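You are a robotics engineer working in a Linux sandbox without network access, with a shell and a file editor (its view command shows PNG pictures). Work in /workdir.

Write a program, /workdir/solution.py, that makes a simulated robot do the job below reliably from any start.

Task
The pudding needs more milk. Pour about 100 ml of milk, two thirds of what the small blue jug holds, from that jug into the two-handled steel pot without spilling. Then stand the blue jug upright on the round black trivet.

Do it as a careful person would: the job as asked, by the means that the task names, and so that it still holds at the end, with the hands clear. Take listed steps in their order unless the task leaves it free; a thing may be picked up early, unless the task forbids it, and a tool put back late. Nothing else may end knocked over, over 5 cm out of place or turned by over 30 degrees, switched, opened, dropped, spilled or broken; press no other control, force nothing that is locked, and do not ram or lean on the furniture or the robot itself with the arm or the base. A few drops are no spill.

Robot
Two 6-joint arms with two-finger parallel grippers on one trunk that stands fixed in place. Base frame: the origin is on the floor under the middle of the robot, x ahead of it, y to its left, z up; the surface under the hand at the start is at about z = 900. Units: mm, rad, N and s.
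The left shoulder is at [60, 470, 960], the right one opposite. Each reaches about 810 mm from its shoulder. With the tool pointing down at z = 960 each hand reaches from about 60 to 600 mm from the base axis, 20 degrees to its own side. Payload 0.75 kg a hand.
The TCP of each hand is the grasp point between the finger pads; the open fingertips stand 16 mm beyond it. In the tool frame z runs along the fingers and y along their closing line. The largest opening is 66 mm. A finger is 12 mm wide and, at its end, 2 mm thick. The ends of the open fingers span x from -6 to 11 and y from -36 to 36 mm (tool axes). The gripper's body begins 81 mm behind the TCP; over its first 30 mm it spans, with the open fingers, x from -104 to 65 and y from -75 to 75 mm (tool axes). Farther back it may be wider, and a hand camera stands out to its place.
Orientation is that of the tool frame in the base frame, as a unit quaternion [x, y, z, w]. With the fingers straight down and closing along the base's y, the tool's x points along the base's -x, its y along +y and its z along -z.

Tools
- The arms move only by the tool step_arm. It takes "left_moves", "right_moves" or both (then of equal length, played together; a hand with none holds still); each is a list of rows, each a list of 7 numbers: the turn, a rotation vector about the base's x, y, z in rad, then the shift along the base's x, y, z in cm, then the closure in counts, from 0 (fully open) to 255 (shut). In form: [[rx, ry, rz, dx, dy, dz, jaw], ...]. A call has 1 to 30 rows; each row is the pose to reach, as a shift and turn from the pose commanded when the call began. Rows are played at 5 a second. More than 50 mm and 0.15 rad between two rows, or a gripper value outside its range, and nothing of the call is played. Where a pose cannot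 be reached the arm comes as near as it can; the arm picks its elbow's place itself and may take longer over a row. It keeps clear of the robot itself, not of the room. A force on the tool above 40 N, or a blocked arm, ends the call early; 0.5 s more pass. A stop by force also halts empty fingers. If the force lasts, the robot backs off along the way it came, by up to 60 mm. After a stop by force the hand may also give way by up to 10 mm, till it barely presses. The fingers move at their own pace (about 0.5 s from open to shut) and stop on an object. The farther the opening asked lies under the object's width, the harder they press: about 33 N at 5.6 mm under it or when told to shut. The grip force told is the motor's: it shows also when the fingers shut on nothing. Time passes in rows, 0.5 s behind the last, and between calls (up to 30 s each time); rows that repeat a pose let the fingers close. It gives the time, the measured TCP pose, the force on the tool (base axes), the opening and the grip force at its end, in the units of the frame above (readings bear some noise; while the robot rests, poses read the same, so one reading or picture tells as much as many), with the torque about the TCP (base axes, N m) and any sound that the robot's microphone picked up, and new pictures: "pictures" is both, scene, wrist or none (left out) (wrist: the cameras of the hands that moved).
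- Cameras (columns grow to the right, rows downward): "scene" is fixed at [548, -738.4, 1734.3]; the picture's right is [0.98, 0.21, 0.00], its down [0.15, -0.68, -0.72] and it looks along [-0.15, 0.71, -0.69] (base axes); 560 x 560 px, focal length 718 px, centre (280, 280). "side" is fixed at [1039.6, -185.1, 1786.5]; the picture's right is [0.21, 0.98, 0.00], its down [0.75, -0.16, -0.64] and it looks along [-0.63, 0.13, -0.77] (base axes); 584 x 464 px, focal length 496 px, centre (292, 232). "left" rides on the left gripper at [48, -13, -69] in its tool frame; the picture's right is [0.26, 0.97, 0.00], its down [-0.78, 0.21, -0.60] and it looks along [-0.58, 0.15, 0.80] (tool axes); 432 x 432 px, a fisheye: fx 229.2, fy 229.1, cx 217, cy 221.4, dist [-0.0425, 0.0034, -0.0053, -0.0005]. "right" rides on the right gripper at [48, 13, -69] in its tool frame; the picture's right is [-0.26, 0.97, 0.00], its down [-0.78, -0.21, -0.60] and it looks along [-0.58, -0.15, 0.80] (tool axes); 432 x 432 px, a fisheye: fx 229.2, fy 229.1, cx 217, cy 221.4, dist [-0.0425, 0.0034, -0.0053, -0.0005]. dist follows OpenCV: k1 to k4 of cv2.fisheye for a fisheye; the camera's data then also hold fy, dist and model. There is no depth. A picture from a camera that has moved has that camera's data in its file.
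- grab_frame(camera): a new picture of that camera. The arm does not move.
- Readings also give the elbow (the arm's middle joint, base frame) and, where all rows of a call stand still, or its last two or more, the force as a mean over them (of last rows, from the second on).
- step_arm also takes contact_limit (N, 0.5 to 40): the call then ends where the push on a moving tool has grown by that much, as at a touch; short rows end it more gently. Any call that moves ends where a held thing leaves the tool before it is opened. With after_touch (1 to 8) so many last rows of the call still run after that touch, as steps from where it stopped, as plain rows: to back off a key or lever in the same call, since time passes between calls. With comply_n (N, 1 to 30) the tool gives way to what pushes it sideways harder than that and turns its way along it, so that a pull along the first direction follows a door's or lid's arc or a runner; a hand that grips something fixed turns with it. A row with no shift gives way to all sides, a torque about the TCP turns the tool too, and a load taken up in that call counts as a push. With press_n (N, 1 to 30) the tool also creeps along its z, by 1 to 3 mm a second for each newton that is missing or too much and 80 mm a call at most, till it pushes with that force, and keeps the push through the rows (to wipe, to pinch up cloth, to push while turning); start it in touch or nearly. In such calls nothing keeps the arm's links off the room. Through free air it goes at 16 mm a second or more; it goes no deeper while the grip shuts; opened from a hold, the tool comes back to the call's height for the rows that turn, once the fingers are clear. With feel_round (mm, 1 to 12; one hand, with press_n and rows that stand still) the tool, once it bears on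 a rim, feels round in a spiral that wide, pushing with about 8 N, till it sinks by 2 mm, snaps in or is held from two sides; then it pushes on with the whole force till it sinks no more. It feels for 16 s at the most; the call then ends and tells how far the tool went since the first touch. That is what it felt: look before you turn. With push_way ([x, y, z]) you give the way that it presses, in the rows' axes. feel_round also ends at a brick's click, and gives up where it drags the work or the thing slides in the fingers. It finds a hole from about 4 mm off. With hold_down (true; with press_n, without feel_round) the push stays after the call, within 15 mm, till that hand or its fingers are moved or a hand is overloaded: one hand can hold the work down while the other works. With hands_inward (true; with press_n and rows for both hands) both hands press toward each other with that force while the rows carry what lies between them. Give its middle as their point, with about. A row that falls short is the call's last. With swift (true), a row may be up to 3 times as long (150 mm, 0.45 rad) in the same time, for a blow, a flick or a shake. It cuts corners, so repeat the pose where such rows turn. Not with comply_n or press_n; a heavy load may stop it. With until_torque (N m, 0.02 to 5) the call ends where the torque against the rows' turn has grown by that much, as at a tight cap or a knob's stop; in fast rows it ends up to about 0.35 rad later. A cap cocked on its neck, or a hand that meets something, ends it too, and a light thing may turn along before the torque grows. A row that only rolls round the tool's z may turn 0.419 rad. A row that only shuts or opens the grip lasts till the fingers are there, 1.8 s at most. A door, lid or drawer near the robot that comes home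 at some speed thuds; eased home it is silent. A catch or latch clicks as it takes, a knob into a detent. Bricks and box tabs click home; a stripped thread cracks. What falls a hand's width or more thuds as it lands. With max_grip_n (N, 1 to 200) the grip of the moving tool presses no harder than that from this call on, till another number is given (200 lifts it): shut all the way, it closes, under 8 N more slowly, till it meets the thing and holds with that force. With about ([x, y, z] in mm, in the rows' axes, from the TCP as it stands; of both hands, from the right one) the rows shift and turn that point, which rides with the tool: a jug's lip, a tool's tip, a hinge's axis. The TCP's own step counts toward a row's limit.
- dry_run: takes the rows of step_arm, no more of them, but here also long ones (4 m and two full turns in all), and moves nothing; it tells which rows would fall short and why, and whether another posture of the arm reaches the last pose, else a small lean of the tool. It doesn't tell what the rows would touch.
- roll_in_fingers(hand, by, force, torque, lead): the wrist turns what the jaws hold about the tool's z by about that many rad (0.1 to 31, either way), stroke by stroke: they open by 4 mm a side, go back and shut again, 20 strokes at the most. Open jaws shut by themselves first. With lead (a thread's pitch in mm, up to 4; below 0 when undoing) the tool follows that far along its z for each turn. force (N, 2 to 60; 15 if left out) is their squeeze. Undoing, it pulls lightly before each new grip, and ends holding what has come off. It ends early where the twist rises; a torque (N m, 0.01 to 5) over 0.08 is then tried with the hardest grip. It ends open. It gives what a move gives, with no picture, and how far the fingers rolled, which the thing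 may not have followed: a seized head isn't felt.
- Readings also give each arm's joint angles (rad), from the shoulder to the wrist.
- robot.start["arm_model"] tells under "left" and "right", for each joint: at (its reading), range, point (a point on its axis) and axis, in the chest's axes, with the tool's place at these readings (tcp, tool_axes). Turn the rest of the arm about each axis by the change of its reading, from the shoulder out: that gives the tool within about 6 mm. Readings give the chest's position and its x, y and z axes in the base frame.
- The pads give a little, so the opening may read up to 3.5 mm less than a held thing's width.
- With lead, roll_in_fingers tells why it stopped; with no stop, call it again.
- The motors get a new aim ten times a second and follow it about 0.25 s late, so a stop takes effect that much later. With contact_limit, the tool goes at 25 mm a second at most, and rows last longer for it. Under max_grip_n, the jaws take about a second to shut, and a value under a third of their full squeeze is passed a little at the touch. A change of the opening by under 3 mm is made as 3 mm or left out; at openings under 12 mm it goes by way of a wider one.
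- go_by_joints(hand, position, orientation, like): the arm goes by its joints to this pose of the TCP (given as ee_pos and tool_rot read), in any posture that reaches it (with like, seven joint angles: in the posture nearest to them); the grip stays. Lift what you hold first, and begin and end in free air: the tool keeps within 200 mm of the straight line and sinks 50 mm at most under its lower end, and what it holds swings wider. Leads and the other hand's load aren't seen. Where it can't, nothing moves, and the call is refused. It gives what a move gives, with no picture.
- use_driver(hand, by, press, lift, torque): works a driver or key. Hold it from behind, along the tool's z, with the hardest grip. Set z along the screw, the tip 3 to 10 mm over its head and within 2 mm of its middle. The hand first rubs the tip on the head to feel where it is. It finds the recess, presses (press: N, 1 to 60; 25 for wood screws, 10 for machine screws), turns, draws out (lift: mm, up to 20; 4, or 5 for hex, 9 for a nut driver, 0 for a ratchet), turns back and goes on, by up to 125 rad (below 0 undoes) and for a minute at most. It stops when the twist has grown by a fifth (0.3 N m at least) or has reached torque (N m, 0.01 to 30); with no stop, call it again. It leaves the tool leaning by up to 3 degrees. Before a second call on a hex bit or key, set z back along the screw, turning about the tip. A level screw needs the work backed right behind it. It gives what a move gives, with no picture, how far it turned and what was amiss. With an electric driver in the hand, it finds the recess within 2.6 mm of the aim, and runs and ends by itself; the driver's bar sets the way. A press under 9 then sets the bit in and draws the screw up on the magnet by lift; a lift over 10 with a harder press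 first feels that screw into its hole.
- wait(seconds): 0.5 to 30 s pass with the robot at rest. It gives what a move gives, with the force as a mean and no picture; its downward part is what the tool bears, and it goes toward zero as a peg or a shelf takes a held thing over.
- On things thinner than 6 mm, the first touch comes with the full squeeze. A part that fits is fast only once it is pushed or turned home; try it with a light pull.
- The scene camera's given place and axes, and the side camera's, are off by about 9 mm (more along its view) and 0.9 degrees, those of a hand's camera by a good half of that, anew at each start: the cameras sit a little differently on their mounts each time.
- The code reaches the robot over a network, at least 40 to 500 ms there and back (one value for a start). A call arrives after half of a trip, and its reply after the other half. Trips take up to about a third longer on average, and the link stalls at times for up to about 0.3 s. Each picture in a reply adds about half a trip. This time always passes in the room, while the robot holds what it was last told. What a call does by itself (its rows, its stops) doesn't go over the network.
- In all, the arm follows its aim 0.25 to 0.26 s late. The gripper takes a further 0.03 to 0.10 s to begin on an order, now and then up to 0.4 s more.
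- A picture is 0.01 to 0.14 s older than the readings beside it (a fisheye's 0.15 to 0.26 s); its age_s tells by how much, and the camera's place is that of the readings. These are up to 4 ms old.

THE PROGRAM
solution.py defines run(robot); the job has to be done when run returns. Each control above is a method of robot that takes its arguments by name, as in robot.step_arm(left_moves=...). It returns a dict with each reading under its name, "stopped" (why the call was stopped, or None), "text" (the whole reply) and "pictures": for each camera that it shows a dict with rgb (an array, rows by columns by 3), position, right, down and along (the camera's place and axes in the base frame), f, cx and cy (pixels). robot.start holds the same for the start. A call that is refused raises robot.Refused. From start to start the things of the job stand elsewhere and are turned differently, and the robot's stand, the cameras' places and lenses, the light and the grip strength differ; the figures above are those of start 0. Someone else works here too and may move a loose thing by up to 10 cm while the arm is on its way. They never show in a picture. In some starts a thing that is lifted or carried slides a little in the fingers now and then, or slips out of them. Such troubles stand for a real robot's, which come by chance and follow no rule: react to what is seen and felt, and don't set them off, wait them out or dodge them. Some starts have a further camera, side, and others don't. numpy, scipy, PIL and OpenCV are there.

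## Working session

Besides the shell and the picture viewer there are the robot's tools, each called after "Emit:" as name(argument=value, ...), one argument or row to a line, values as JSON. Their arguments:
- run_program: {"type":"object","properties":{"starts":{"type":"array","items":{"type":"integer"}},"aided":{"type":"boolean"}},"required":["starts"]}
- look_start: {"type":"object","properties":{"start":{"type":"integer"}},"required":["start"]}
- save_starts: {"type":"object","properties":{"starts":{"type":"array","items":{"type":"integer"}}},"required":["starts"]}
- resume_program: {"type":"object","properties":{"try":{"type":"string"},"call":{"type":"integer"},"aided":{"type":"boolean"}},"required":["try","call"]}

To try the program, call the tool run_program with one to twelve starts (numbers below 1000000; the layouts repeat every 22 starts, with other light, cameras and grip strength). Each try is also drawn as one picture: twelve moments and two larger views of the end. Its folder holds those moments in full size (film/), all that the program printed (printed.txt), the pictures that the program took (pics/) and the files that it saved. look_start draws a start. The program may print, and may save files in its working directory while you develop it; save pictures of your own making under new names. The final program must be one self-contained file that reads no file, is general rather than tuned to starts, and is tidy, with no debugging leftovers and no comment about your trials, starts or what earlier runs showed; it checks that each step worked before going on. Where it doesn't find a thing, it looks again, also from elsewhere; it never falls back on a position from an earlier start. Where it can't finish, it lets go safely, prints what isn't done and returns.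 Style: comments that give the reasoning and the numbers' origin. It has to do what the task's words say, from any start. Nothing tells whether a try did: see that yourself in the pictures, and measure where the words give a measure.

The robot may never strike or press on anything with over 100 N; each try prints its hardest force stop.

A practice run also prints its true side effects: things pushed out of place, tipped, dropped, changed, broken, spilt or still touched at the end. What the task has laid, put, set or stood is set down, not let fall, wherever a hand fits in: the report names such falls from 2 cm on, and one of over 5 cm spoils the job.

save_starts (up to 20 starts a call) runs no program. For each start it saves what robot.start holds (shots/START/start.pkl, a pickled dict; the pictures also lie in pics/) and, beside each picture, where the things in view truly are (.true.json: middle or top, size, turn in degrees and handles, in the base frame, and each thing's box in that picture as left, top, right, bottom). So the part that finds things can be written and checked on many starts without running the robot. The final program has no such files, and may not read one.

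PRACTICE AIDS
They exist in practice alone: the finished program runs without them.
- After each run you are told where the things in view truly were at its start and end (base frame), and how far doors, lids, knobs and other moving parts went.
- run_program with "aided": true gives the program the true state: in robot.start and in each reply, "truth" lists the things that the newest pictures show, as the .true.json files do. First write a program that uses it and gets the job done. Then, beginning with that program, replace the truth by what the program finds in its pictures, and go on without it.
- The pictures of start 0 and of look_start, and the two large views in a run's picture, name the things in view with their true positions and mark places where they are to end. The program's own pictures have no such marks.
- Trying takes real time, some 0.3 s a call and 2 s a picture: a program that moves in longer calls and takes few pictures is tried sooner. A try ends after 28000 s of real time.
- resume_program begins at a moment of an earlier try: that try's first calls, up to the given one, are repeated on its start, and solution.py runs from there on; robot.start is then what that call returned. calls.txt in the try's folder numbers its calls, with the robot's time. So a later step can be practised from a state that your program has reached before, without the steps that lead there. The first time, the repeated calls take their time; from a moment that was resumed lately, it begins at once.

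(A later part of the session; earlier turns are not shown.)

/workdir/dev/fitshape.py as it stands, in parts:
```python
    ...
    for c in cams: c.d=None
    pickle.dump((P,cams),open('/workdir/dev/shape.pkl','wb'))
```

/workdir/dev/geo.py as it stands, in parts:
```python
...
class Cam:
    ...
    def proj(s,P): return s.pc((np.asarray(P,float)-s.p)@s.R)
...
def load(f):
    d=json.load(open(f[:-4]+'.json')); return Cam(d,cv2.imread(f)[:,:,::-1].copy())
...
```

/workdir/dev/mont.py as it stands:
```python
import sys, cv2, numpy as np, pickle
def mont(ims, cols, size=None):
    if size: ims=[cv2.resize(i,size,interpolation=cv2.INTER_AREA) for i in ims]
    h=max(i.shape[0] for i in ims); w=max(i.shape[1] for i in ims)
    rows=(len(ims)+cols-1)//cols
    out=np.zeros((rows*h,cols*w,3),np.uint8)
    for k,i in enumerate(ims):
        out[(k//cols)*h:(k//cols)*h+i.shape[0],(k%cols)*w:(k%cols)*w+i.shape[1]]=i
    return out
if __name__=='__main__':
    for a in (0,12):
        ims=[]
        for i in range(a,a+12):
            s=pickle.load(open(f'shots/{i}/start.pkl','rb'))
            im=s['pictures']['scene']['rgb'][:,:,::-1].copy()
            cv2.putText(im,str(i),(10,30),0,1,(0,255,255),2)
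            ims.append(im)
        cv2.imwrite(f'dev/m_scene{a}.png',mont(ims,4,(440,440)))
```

View /workdir/dev/out.png

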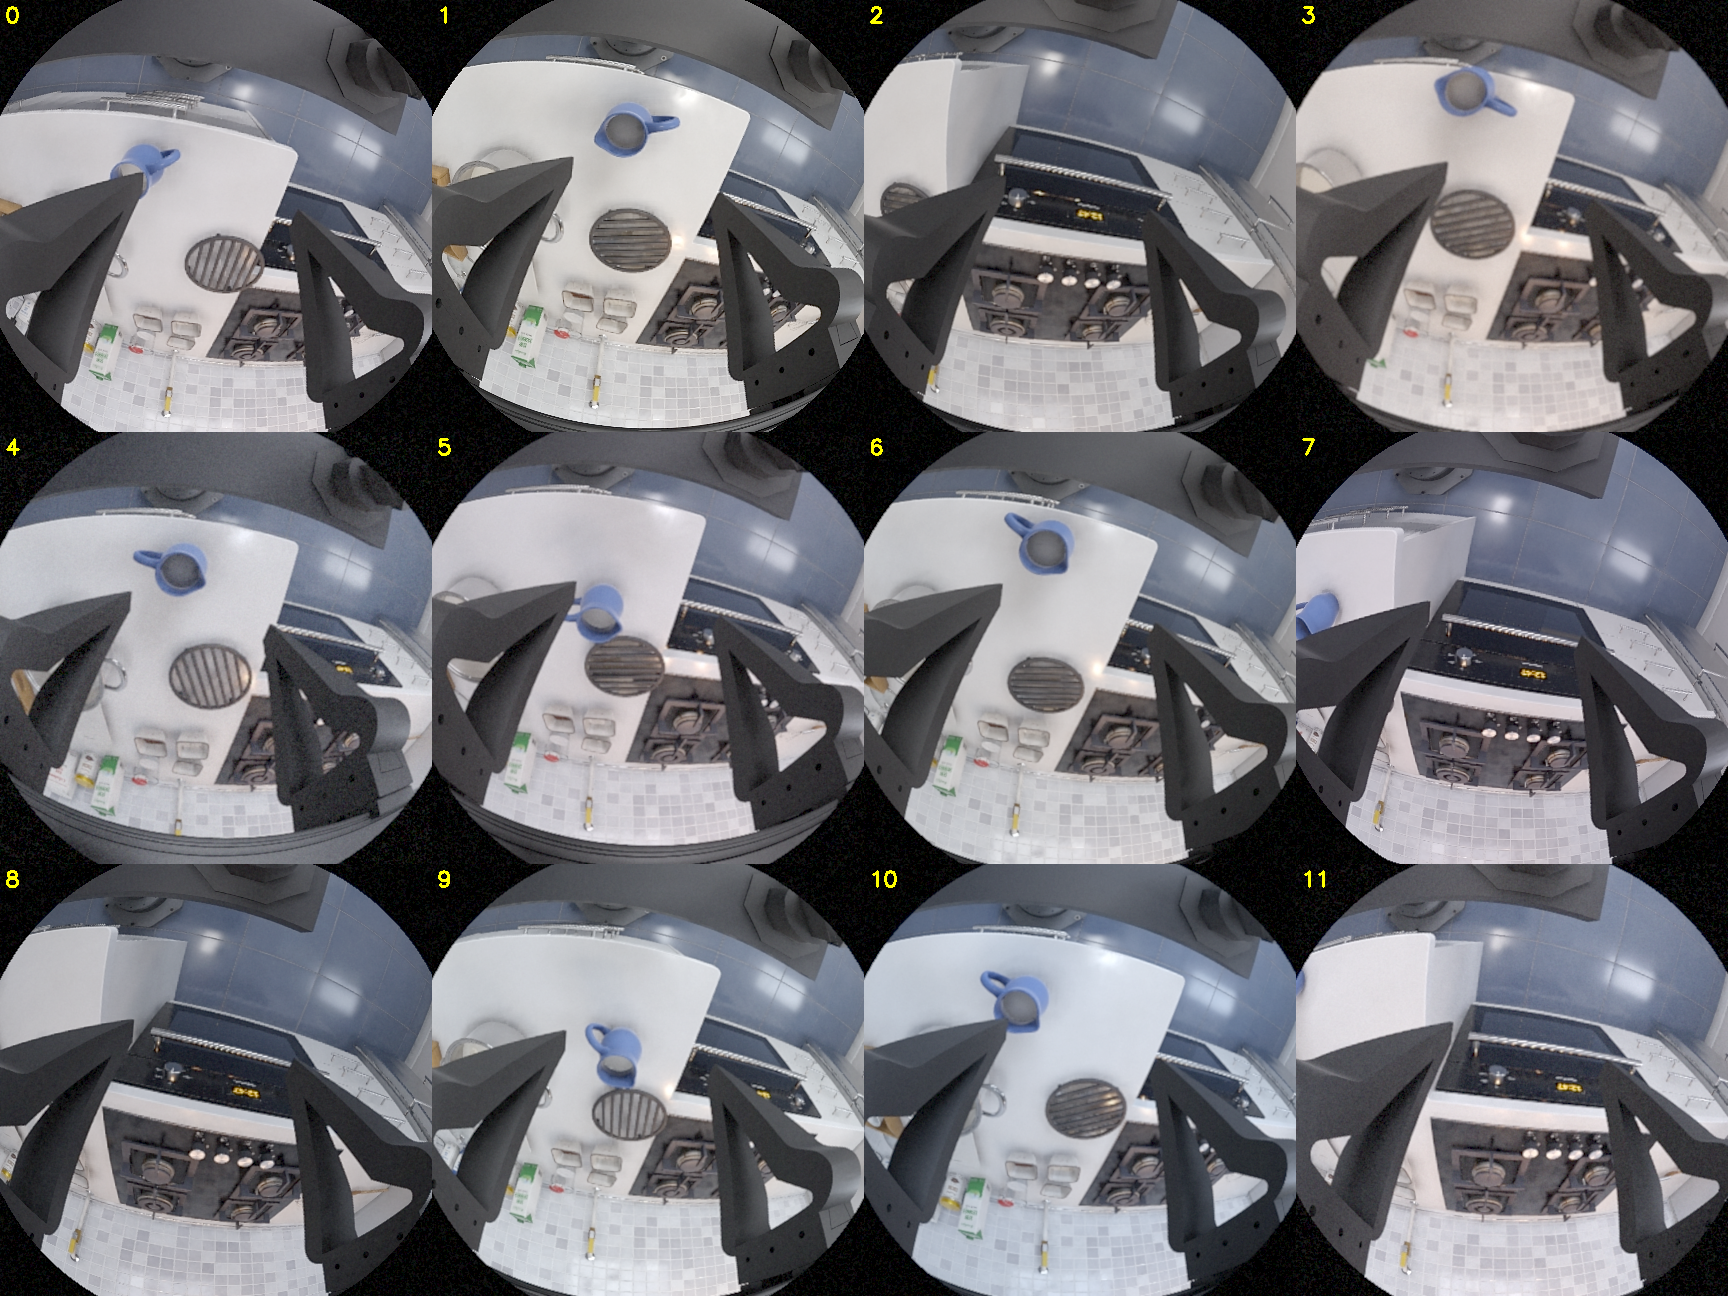

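```bash
cd /workdir; cat > dev/kin.py <<'E'
import numpy as np
from scipy.spatial.transform import Rotation as Rot
def rx(a): c,s=np.cos(a),np.sin(a); return np.array([[1,0,0],[0,c,-s],[0,s,c]])
def ry(a): c,s=np.cos(a),np.sin(a); return np.array([[c,0,s],[0,1,0],[-s,0,c]])
def rz(a): c,s=np.cos(a),np.sin(a); return np.array([[c,-s,0],[s,c,0],[0,0,1]])
def T(R=np.eye(3),p=(0,0,0)):
    M=np.eye(4); M[:3,:3]=R; M[:3,3]=p; return M
inv=np.linalg.inv
L1=np.hypot(300,60); A1=np.arctan2(60,300); L2=300.; L3=200.
LO=np.array([-3.054,-1.815,0.035,-3.054,-1.833,-3.054]); HI=np.array([3.054,1.222,3.107,3.054,2.199,3.054])
def sh(hand): return (np.array([60,470,960.]),-1) if hand=='left' else (np.array([60,-470,960.]),1)
def fk(q,hand='left'):
    S,s=sh(hand); Z=rz(s*q[0]); E=S+Z@ry(q[1]+A1)@[0,0,L1]; F=Z@ry(q[1]+q[2]); W=E+F@[0,0,L2]
    R=F@rz(s*q[3])@ry(q[4])@rz(s*q[5]); return T(R,W+R[:,2]*L3)
def ik(M,hand='left',flip=False):
    S,s=sh(hand); R=M[:3,:3]; w=M[:3,3]-L3*R[:,2]-S; d=np.linalg.norm(w); az=np.arctan2(w[1],w[0])
    dd=min(d,L1+L2-1e-3); el=np.arccos(w[2]/d)
    a=np.arccos(np.clip((L1*L1+dd*dd-L2*L2)/(2*L1*dd),-1,1)); b=np.arccos(np.clip((L2*L2+dd*dd-L1*L1)/(2*L2*dd),-1,1))
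    q2=el-a-A1; q3=el+b-q2
    Q=(rz(az)@ry(q2+q3)).T@R; g=-1 if flip else 1
    q5=g*np.arccos(np.clip(Q[2,2],-1,1)); q4=np.arctan2(g*Q[1,2],g*Q[0,2]); q6=np.arctan2(g*Q[2,1],-g*Q[2,0])
    return np.array([s*az,q2,q3,s*q4,q5,s*q6]),d
def tool(az,pitch,roll=0):
    return rz(az)@ry(np.pi-pitch)@rz(roll)
def joints(r,hand='left'): return np.array(r[hand+'_joint angles'])[[0,1,3,4,5,6]]
def pose(r,h='left'): return T(Rot.from_quat(r[h+'_tool_rot']).as_matrix(),r[h+'_ee_pos'])
E
python3 - <<'E'
import sys,pickle; sys.path.insert(0,'/workdir/dev')
from kin import *
np.set_printoptions(suppress=True,precision=3,linewidth=150)
for run in ('003_start4','004_start8'):
  for r in pickle.load(open(f'/workdir/runs/{run}/log.pkl','rb')):
    h='left'; q=joints(r,h); M=pose(r,h); F=fk(q,h)
    print(F[:3,3]-M[:3,3],np.degrees(Rot.from_matrix(F[:3,:3]@M[:3,:3].T).as_rotvec()),ik(M,h)[0]-q)
E
cat > dev/vol.py <<'E'
import numpy as np
from scipy.interpolate import CubicSpline
ZK=np.array([1,6,14,22,30,38,48,58,68,78,86,93,98.5])
RK=np.array([27.62,29.31,31.96,34.44,36.56,37.12,35.67,33.46,31.19,29.39,29.42,30.39,31.07])+0.2
f=CubicSpline(ZK,RK,bc_type='natural')
def vol(theta,wall=3,floor=5,lip=36.5,head=0):
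    z=np.linspace(floor,100,400); r=f(z)-wall; t=np.radians(theta)
    x0=lip+((z-100)*np.cos(t)-head)/np.sin(t)
    u=np.clip(x0/r,-1,1); A=r*r*(np.arccos(u)-u*np.sqrt(1-u*u))
    return np.trapezoid(A,z)/1000
def level(h,wall=3,floor=5):
    z=np.linspace(floor,h,400); return np.trapezoid(np.pi*(f(z)-wall)**2,z)/1000
if __name__=='__main__':
    for h in range(20,101,5): print(h,round(level(h),1))
    for t in range(30,100,5): print(t,[round(vol(t,lip=l),1) for l in (36.5,32,28)])
E
python3 dev/vol.py
```

```text
[ 0.505 -0.471 -0.267] [-0.039  0.041  0.05 ] [ 0.001 -0.003  0.003 -0.001 -0.    -0.001]
[-0.091 -0.239 -0.271] [ 0.024  0.083 -0.031] [-0.    -0.001  0.001 -0.001 -0.001  0.   ]
[ 0.165  0.02  -0.235] [ 0.104  0.009 -0.05 ] [-0.    -0.001  0.001  0.001 -0.001  0.001]
[ 0.332 -0.202  0.022] [-0.039  0.024  0.047] [ 0.001 -0.001  0.002 -0.001 -0.    -0.   ]
[ 0.412 -0.101 -0.266] [ 0.018  0.024 -0.021] [ 0.001 -0.002  0.002 -0.    -0.     0.001]
[ 0.382  0.076 -0.522] [0.1   0.112 0.02 ] [ 0.001 -0.003  0.003 -0.    -0.002  0.001]
[0.382 0.002 0.148] [-0.036 -0.108 -0.11 ] [0.    0.    0.    0.001 0.001 0.002]
[ 0.051 -0.58  -0.607] [ 0.007  0.061 -0.101] [-0.    -0.002  0.001 -0.001  0.     0.001]
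[ 0.134 -0.321 -0.226] [ 0.14   0.02  -0.127] [-0.    -0.002  0.002  0.    -0.002  0.002]
[ 0.599 -0.169 -0.015] [-0.002  0.061  0.075] [ 0.002 -0.002  0.002 -0.001 -0.     0.001]
[-0.11  -0.494 -0.121] [ 0.032  0.076 -0.12 ] [-0.001 -0.002  0.002 -0.    -0.002  0.001]
[ 0.043 -0.39  -0.268] [ 0.144 -0.039  0.015] [-0.002 -0.002  0.002  0.003 -0.001 -0.002]
[ 0.547 -0.018 -0.245] [-0.001  0.081  0.057] [-0.    -0.002  0.001 -0.    -0.    -0.001]
[ 0.347 -0.018 -0.445] [-0.001  0.081  0.057] [-0.    -0.002 -0.    -0.     0.    -0.001]
[ 0.347 -0.018 -0.445] [-0.001  0.195  0.057] [-0.    -0.003  0.001 -0.    -0.001 -0.001]
[ 0.647 -0.018 -0.449] [-0.001  0.081  0.057] [-0.    -0.002  0.001 -0.     0.001 -0.001]
[ 0.647 -0.018 -0.449] [-0.001  0.081  0.057] [-0.    -0.002  0.001 -0.     0.001 -0.001]
[ 0.647 -0.018 -0.449] [-0.001  0.081  0.057] [-0.    -0.002  0.001 -0.     0.001 -0.001]
[ 0.647 -0.018 -0.549] [-0.001  0.081  0.057] [-0.    -0.002  0.    -0.     0.001 -0.001]
[ 0.858 -0.017  0.018] [-0.001 -0.034  0.057] [-0.    -0.002  0.002 -0.     0.001 -0.001]
[ 0.381 -0.563 -0.11 ] [ 0.129 -0.062  0.065] [-0.001 -0.001  0.003  0.002  0.004 -0.002]
[-0.289 -0.515  0.071] [ 0.04  -0.072 -0.017] [-0.002 -0.     0.001  0.001  0.002 -0.   ]
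[ 0.115 -0.523 -0.034] [ 0.103 -0.003 -0.013] [-0.    -0.001  0.003 -0.     0.003  0.001]
[ 0.326 -0.882  0.451] [-0.034  0.047 -0.08 ] [ 0.001 -0.002  0.004  0.007  0.002 -0.007]
[ 0.483 -0.636  0.43 ] [-0.068 -0.032 -0.002] [ 0.001 -0.002  0.003  0.013 -0.    -0.012]
[ 0.106 -0.432 -0.399] [ 0.164  0.035 -0.05 ] [ 0.    -0.002  0.003  0.063  0.003 -0.062]
20 38.8
25 54.6
30 72.0
35 90.2
40 108.7
45 126.7
50 143.8
55 159.8
60 174.7
65 188.5
70 201.2
75 213.0
80 224.2
85 235.2
90 246.5
95 258.4
100 270.8
30 [np.float64(221.1), np.float64(227.4), np.float64(232.9)]
35 [np.float64(209.4), np.float64(217.4), np.float64(224.4)]
40 [np.float64(194.8), np.float64(205.0), np.float64(213.9)]
45 [np.float64(176.2), np.float64(189.1), np.float64(200.4)]
50 [np.float64(153.9), np.float64(169.2), np.float64(183.0)]
55 [np.float64(128.2), np.float64(145.8), np.float64(161.8)]
60 [np.float64(99.7), np.float64(118.9), np.float64(137.0)]
65 [np.float64(72.3), np.float64(91.1), np.float64(109.5)]
70 [np.float64(47.9), np.float64(65.1), np.float64(82.8)]
75 [np.float64(27.3), np.float64(42.2), np.float64(58.2)]
80 [np.float64(11.2), np.float64(22.8), np.float64(36.3)]
85 [np.float64(1.4), np.float64(8.0), np.float64(18.0)]
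90 [np.float64(0.0), np.float64(0.6), np.float64(5.0)]
95 [np.float64(0.0), np.float64(0.0), np.float64(0.1)]
```

```bash
cd /workdir; python3 - <<'E'
import sys; sys.path.insert(0,'/workdir/dev')
from geo import *
from mont import mont
from vol import f
from scipy.ndimage import map_coordinates
P,cams=pickle.load(open('dev/shape.pkl','rb'))
ims=[]
for i in (10,11,14,15,16,17,18):
    c=cams[i]; az=np.arctan2(-c.p[1],-c.p[0])
    ph=az+np.linspace(-1.6,1.6,200); z=np.linspace(100,30,281); r=f(z)-3
    X=np.stack([r[:,None]*np.cos(ph),r[:,None]*np.sin(ph),z[:,None]+0*ph],-1); uv=c.proj(X).astype(np.float32)
    im=cv2.remap(c.rgb[:,:,::-1],uv[...,0],uv[...,1],cv2.INTER_CUBIC); im=np.clip(255*(im/140.)**0.7,0,255).astype('uint8')
    im=cv2.resize(im,None,fx=2,fy=2)
    for zz in range(40,100,10): cv2.line(im,(0,(100-zz)*8),(30,(100-zz)*8),(0,255,255)); cv2.putText(im,str(zz),(32,(100-zz)*8+4),0,0.5,(0,255,255))
    ims.append(im); print(c.p)
cv2.imwrite('dev/out.png',mont(ims,4))
E
```

```text
[ 16.41150418  36.63247636 233.09294751]
[ 20.12872632  40.97604481 205.70597135]
[ 36.70723722 -20.73925912 216.06403904]
[-42.9711877   42.13172969 236.76517359]
[ 63.76268363  96.81476253 187.81149179]
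[ -4.28685505 118.07864356 206.84019364]
[ 94.04321817  49.22942571 207.80892405]
```

View /workdir/dev/out.png

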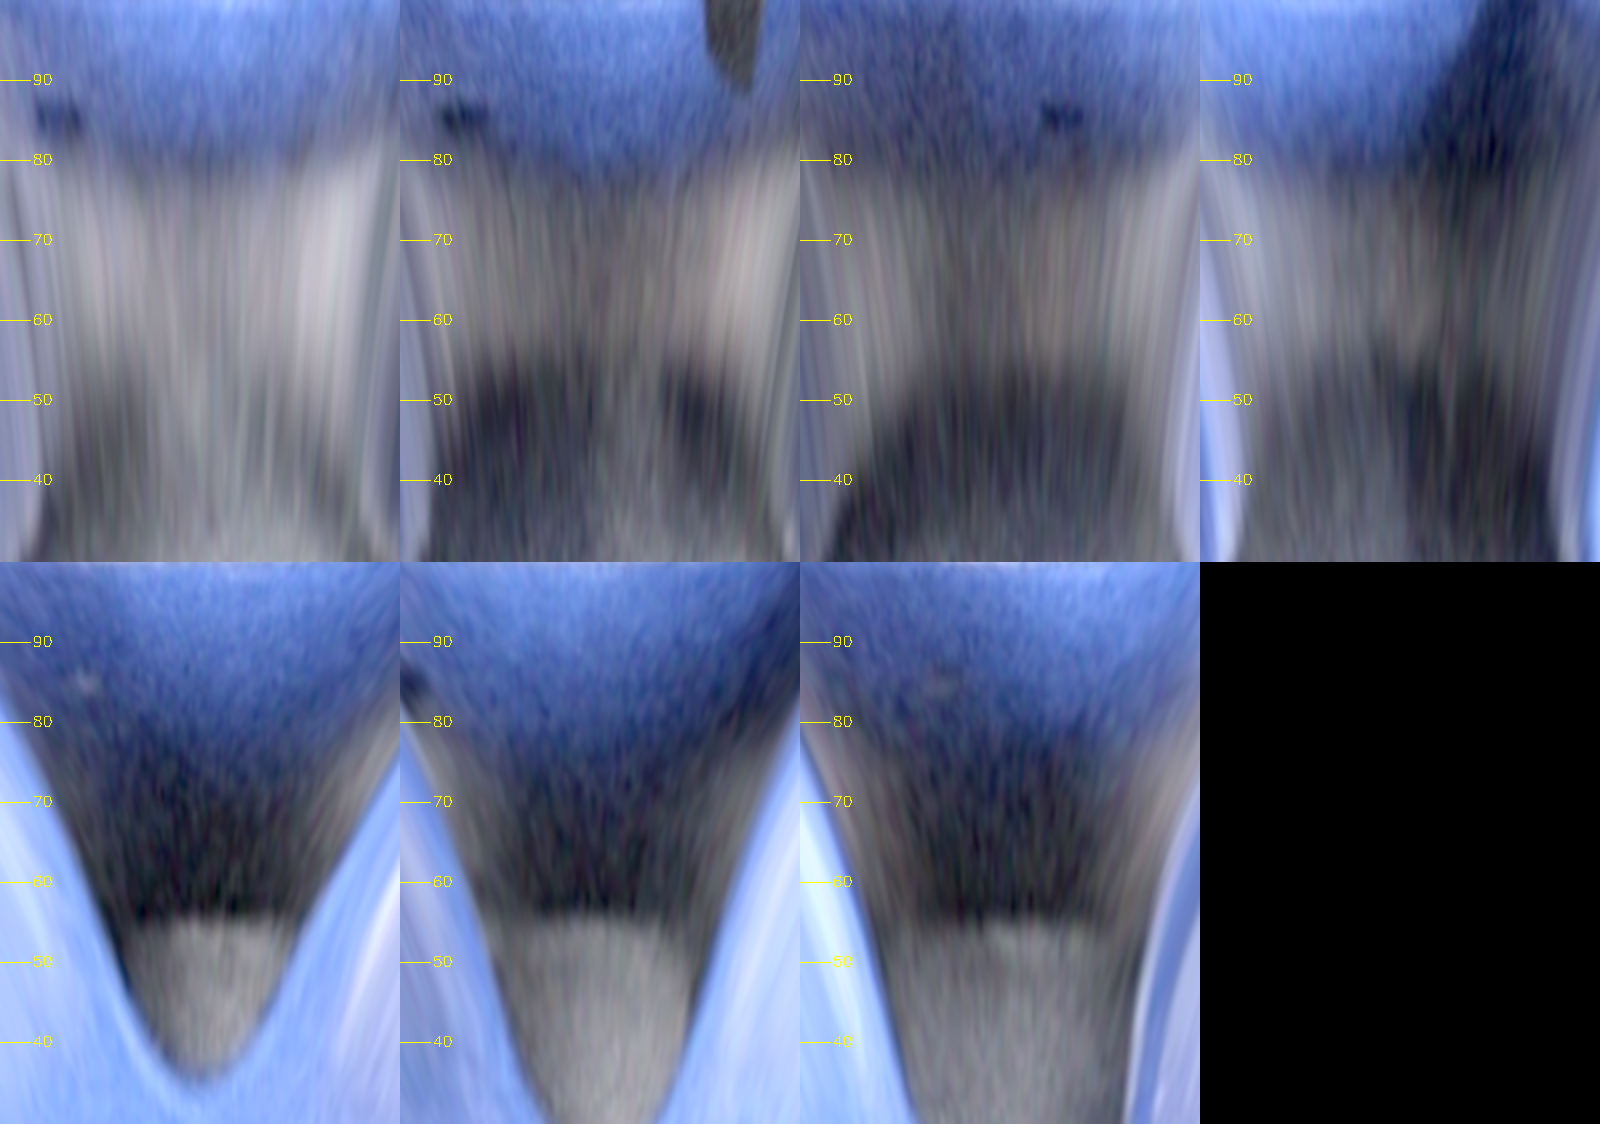

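```bash
cd /workdir; cat > dev/mv.py <<'E'
import numpy as np, pickle
from kin import *
np.set_printoptions(suppress=True,precision=2,linewidth=150)
class Arm:
    def __init__(s,robot,hand='left',log=None):
        s.robot=robot; s.h=hand; s.r=robot.start; s.jaw=0; s.log=log if log is not None else []
    def M(s): return pose(s.r,s.h)
    def play(s,Ms,pics='none',hold=2,tag='',**kw):
        M0=s.M(); Ms=list(Ms)+[Ms[-1]]*hold
        while Ms:
            ch,Ms=Ms[:30],Ms[30:]
            rows=[list(Rot.from_matrix(M[:3,:3]@M0[:3,:3].T).as_rotvec())+list((M[:3,3]-M0[:3,3])/10)+[s.jaw] for M in ch]
            s.r=s.robot.step_arm(**{s.h+'_moves':rows},pictures=pics if not Ms else 'none',**kw); M0=ch[-1]
            if s.r['stopped']: break
        M=s.M(); s.r['tag']=tag; s.r['hand']=s.h; s.log.append(s.r)
        print(tag,s.h,'t',s.r['time_s'],'err',M[:3,3]-M0[:3,3],np.degrees(Rot.from_matrix(M[:3,:3]@M0[:3,:3].T).as_rotvec()),s.r['stopped'],joints(s.r,s.h),s.r[s.h+'_contact_force'],s.r[s.h+'_gripper_width'],s.r[s.h+'_finger_force'])
        return s.r
    def joint(s,M,pics='none',step=30,astep=0.12,q=None,**kw):
        q0=joints(s.r,s.h); q1=ik(M,s.h)[0] if q is None else q
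        for n in range(1,200):
            Ms=[fk(q0+(q1-q0)*k/n,s.h) for k in range(n+1)]
            if all(np.linalg.norm(a[:3,3]-b[:3,3])<step and Rot.from_matrix(a[:3,:3]@b[:3,:3].T).magnitude()<astep for a,b in zip(Ms,Ms[1:])): break
        return s.play(Ms[1:],pics,**kw)
    def line(s,M,pics='none',step=20,astep=0.08,**kw):
        M0=s.M(); rv=Rot.from_matrix(M[:3,:3]@M0[:3,:3].T).as_rotvec(); d=M[:3,3]-M0[:3,3]
        n=int(max(np.linalg.norm(d)/step,np.linalg.norm(rv)/astep))+1
        return s.play([T(Rot.from_rotvec(rv*k/n).as_matrix()@M0[:3,:3],M0[:3,3]+d*k/n) for k in range(1,n+1)],pics,**kw)
    def grip(s,jaw,pics='none',**kw):
        s.jaw=jaw; return s.play([s.M()],pics,hold=3,**kw)
def look_at(campos,target,up,hand='left'):
    # tool pose whose camera is at campos and looks at target; tool -x points toward 'up' side
    y=-1 if hand=='left' else 1
    a_t=np.array([-0.577,-y*0.153,0.802]); a=np.array(target,float)-campos; a/=np.linalg.norm(a)
    def fr(a,u): u=u-a*(a@u); u/=np.linalg.norm(u); return np.array([a,u,np.cross(a,u)]).T
    R=fr(a,np.array(up,float))@fr(a_t/np.linalg.norm(a_t),np.array([-1.,0,0])).T
    return T(R,campos-R@[48,y*12.6,-69.7])
def truth(r,name): return [t for t in r['truth'] if t['name']==name and 'centre' in t][0]
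def true_jug(r):
    j=truth(r,'milk jug'); R=rz(np.radians(j['yaw']+180)); return T(R,np.array([*j['centre'][:2],j['foot_top_z'][0]])+R[:,0]*18.4)
def U(a): return np.array([np.cos(a),np.sin(a),0])
E
cat > solution.py <<'E'
import sys; sys.path.insert(0,'/workdir/dev')
from mv import *
def run(robot):
    log=[robot.start]; L=Arm(robot,'left',log); R=Arm(robot,'right',log)
    J=true_jug(robot.start); c=J[:3,3]; az=np.arctan2(c[1]-470,c[0]-60)
    L.joint(T(tool(az,0.4),c+[0,0,230]))
    L.joint(T(tool(az,0.3),c+[0,0,150]-U(az)*25),'wrist',tag='level')
    L.joint(T(tool(az,0.35),c+[0,0,135]-U(az)*10),'wrist',tag='level')
    # fingers over bare counter
    L.joint(T(tool(-0.3,-0.3),[330,330,1100]))
    L.joint(T(tool(-0.6,-0.45),[300,300,1060]))
    for j in (0,85,170,255): L.grip(j,'wrist',tag='fingers')
    R.joint(T(tool(0.6,-0.45),[300,-280,1000]))
    for j in (0,85,170,255): R.grip(j,'wrist',tag='fingers')
    pickle.dump(log,open('log.pkl','wb'))
E
```

```text
(no output)
```

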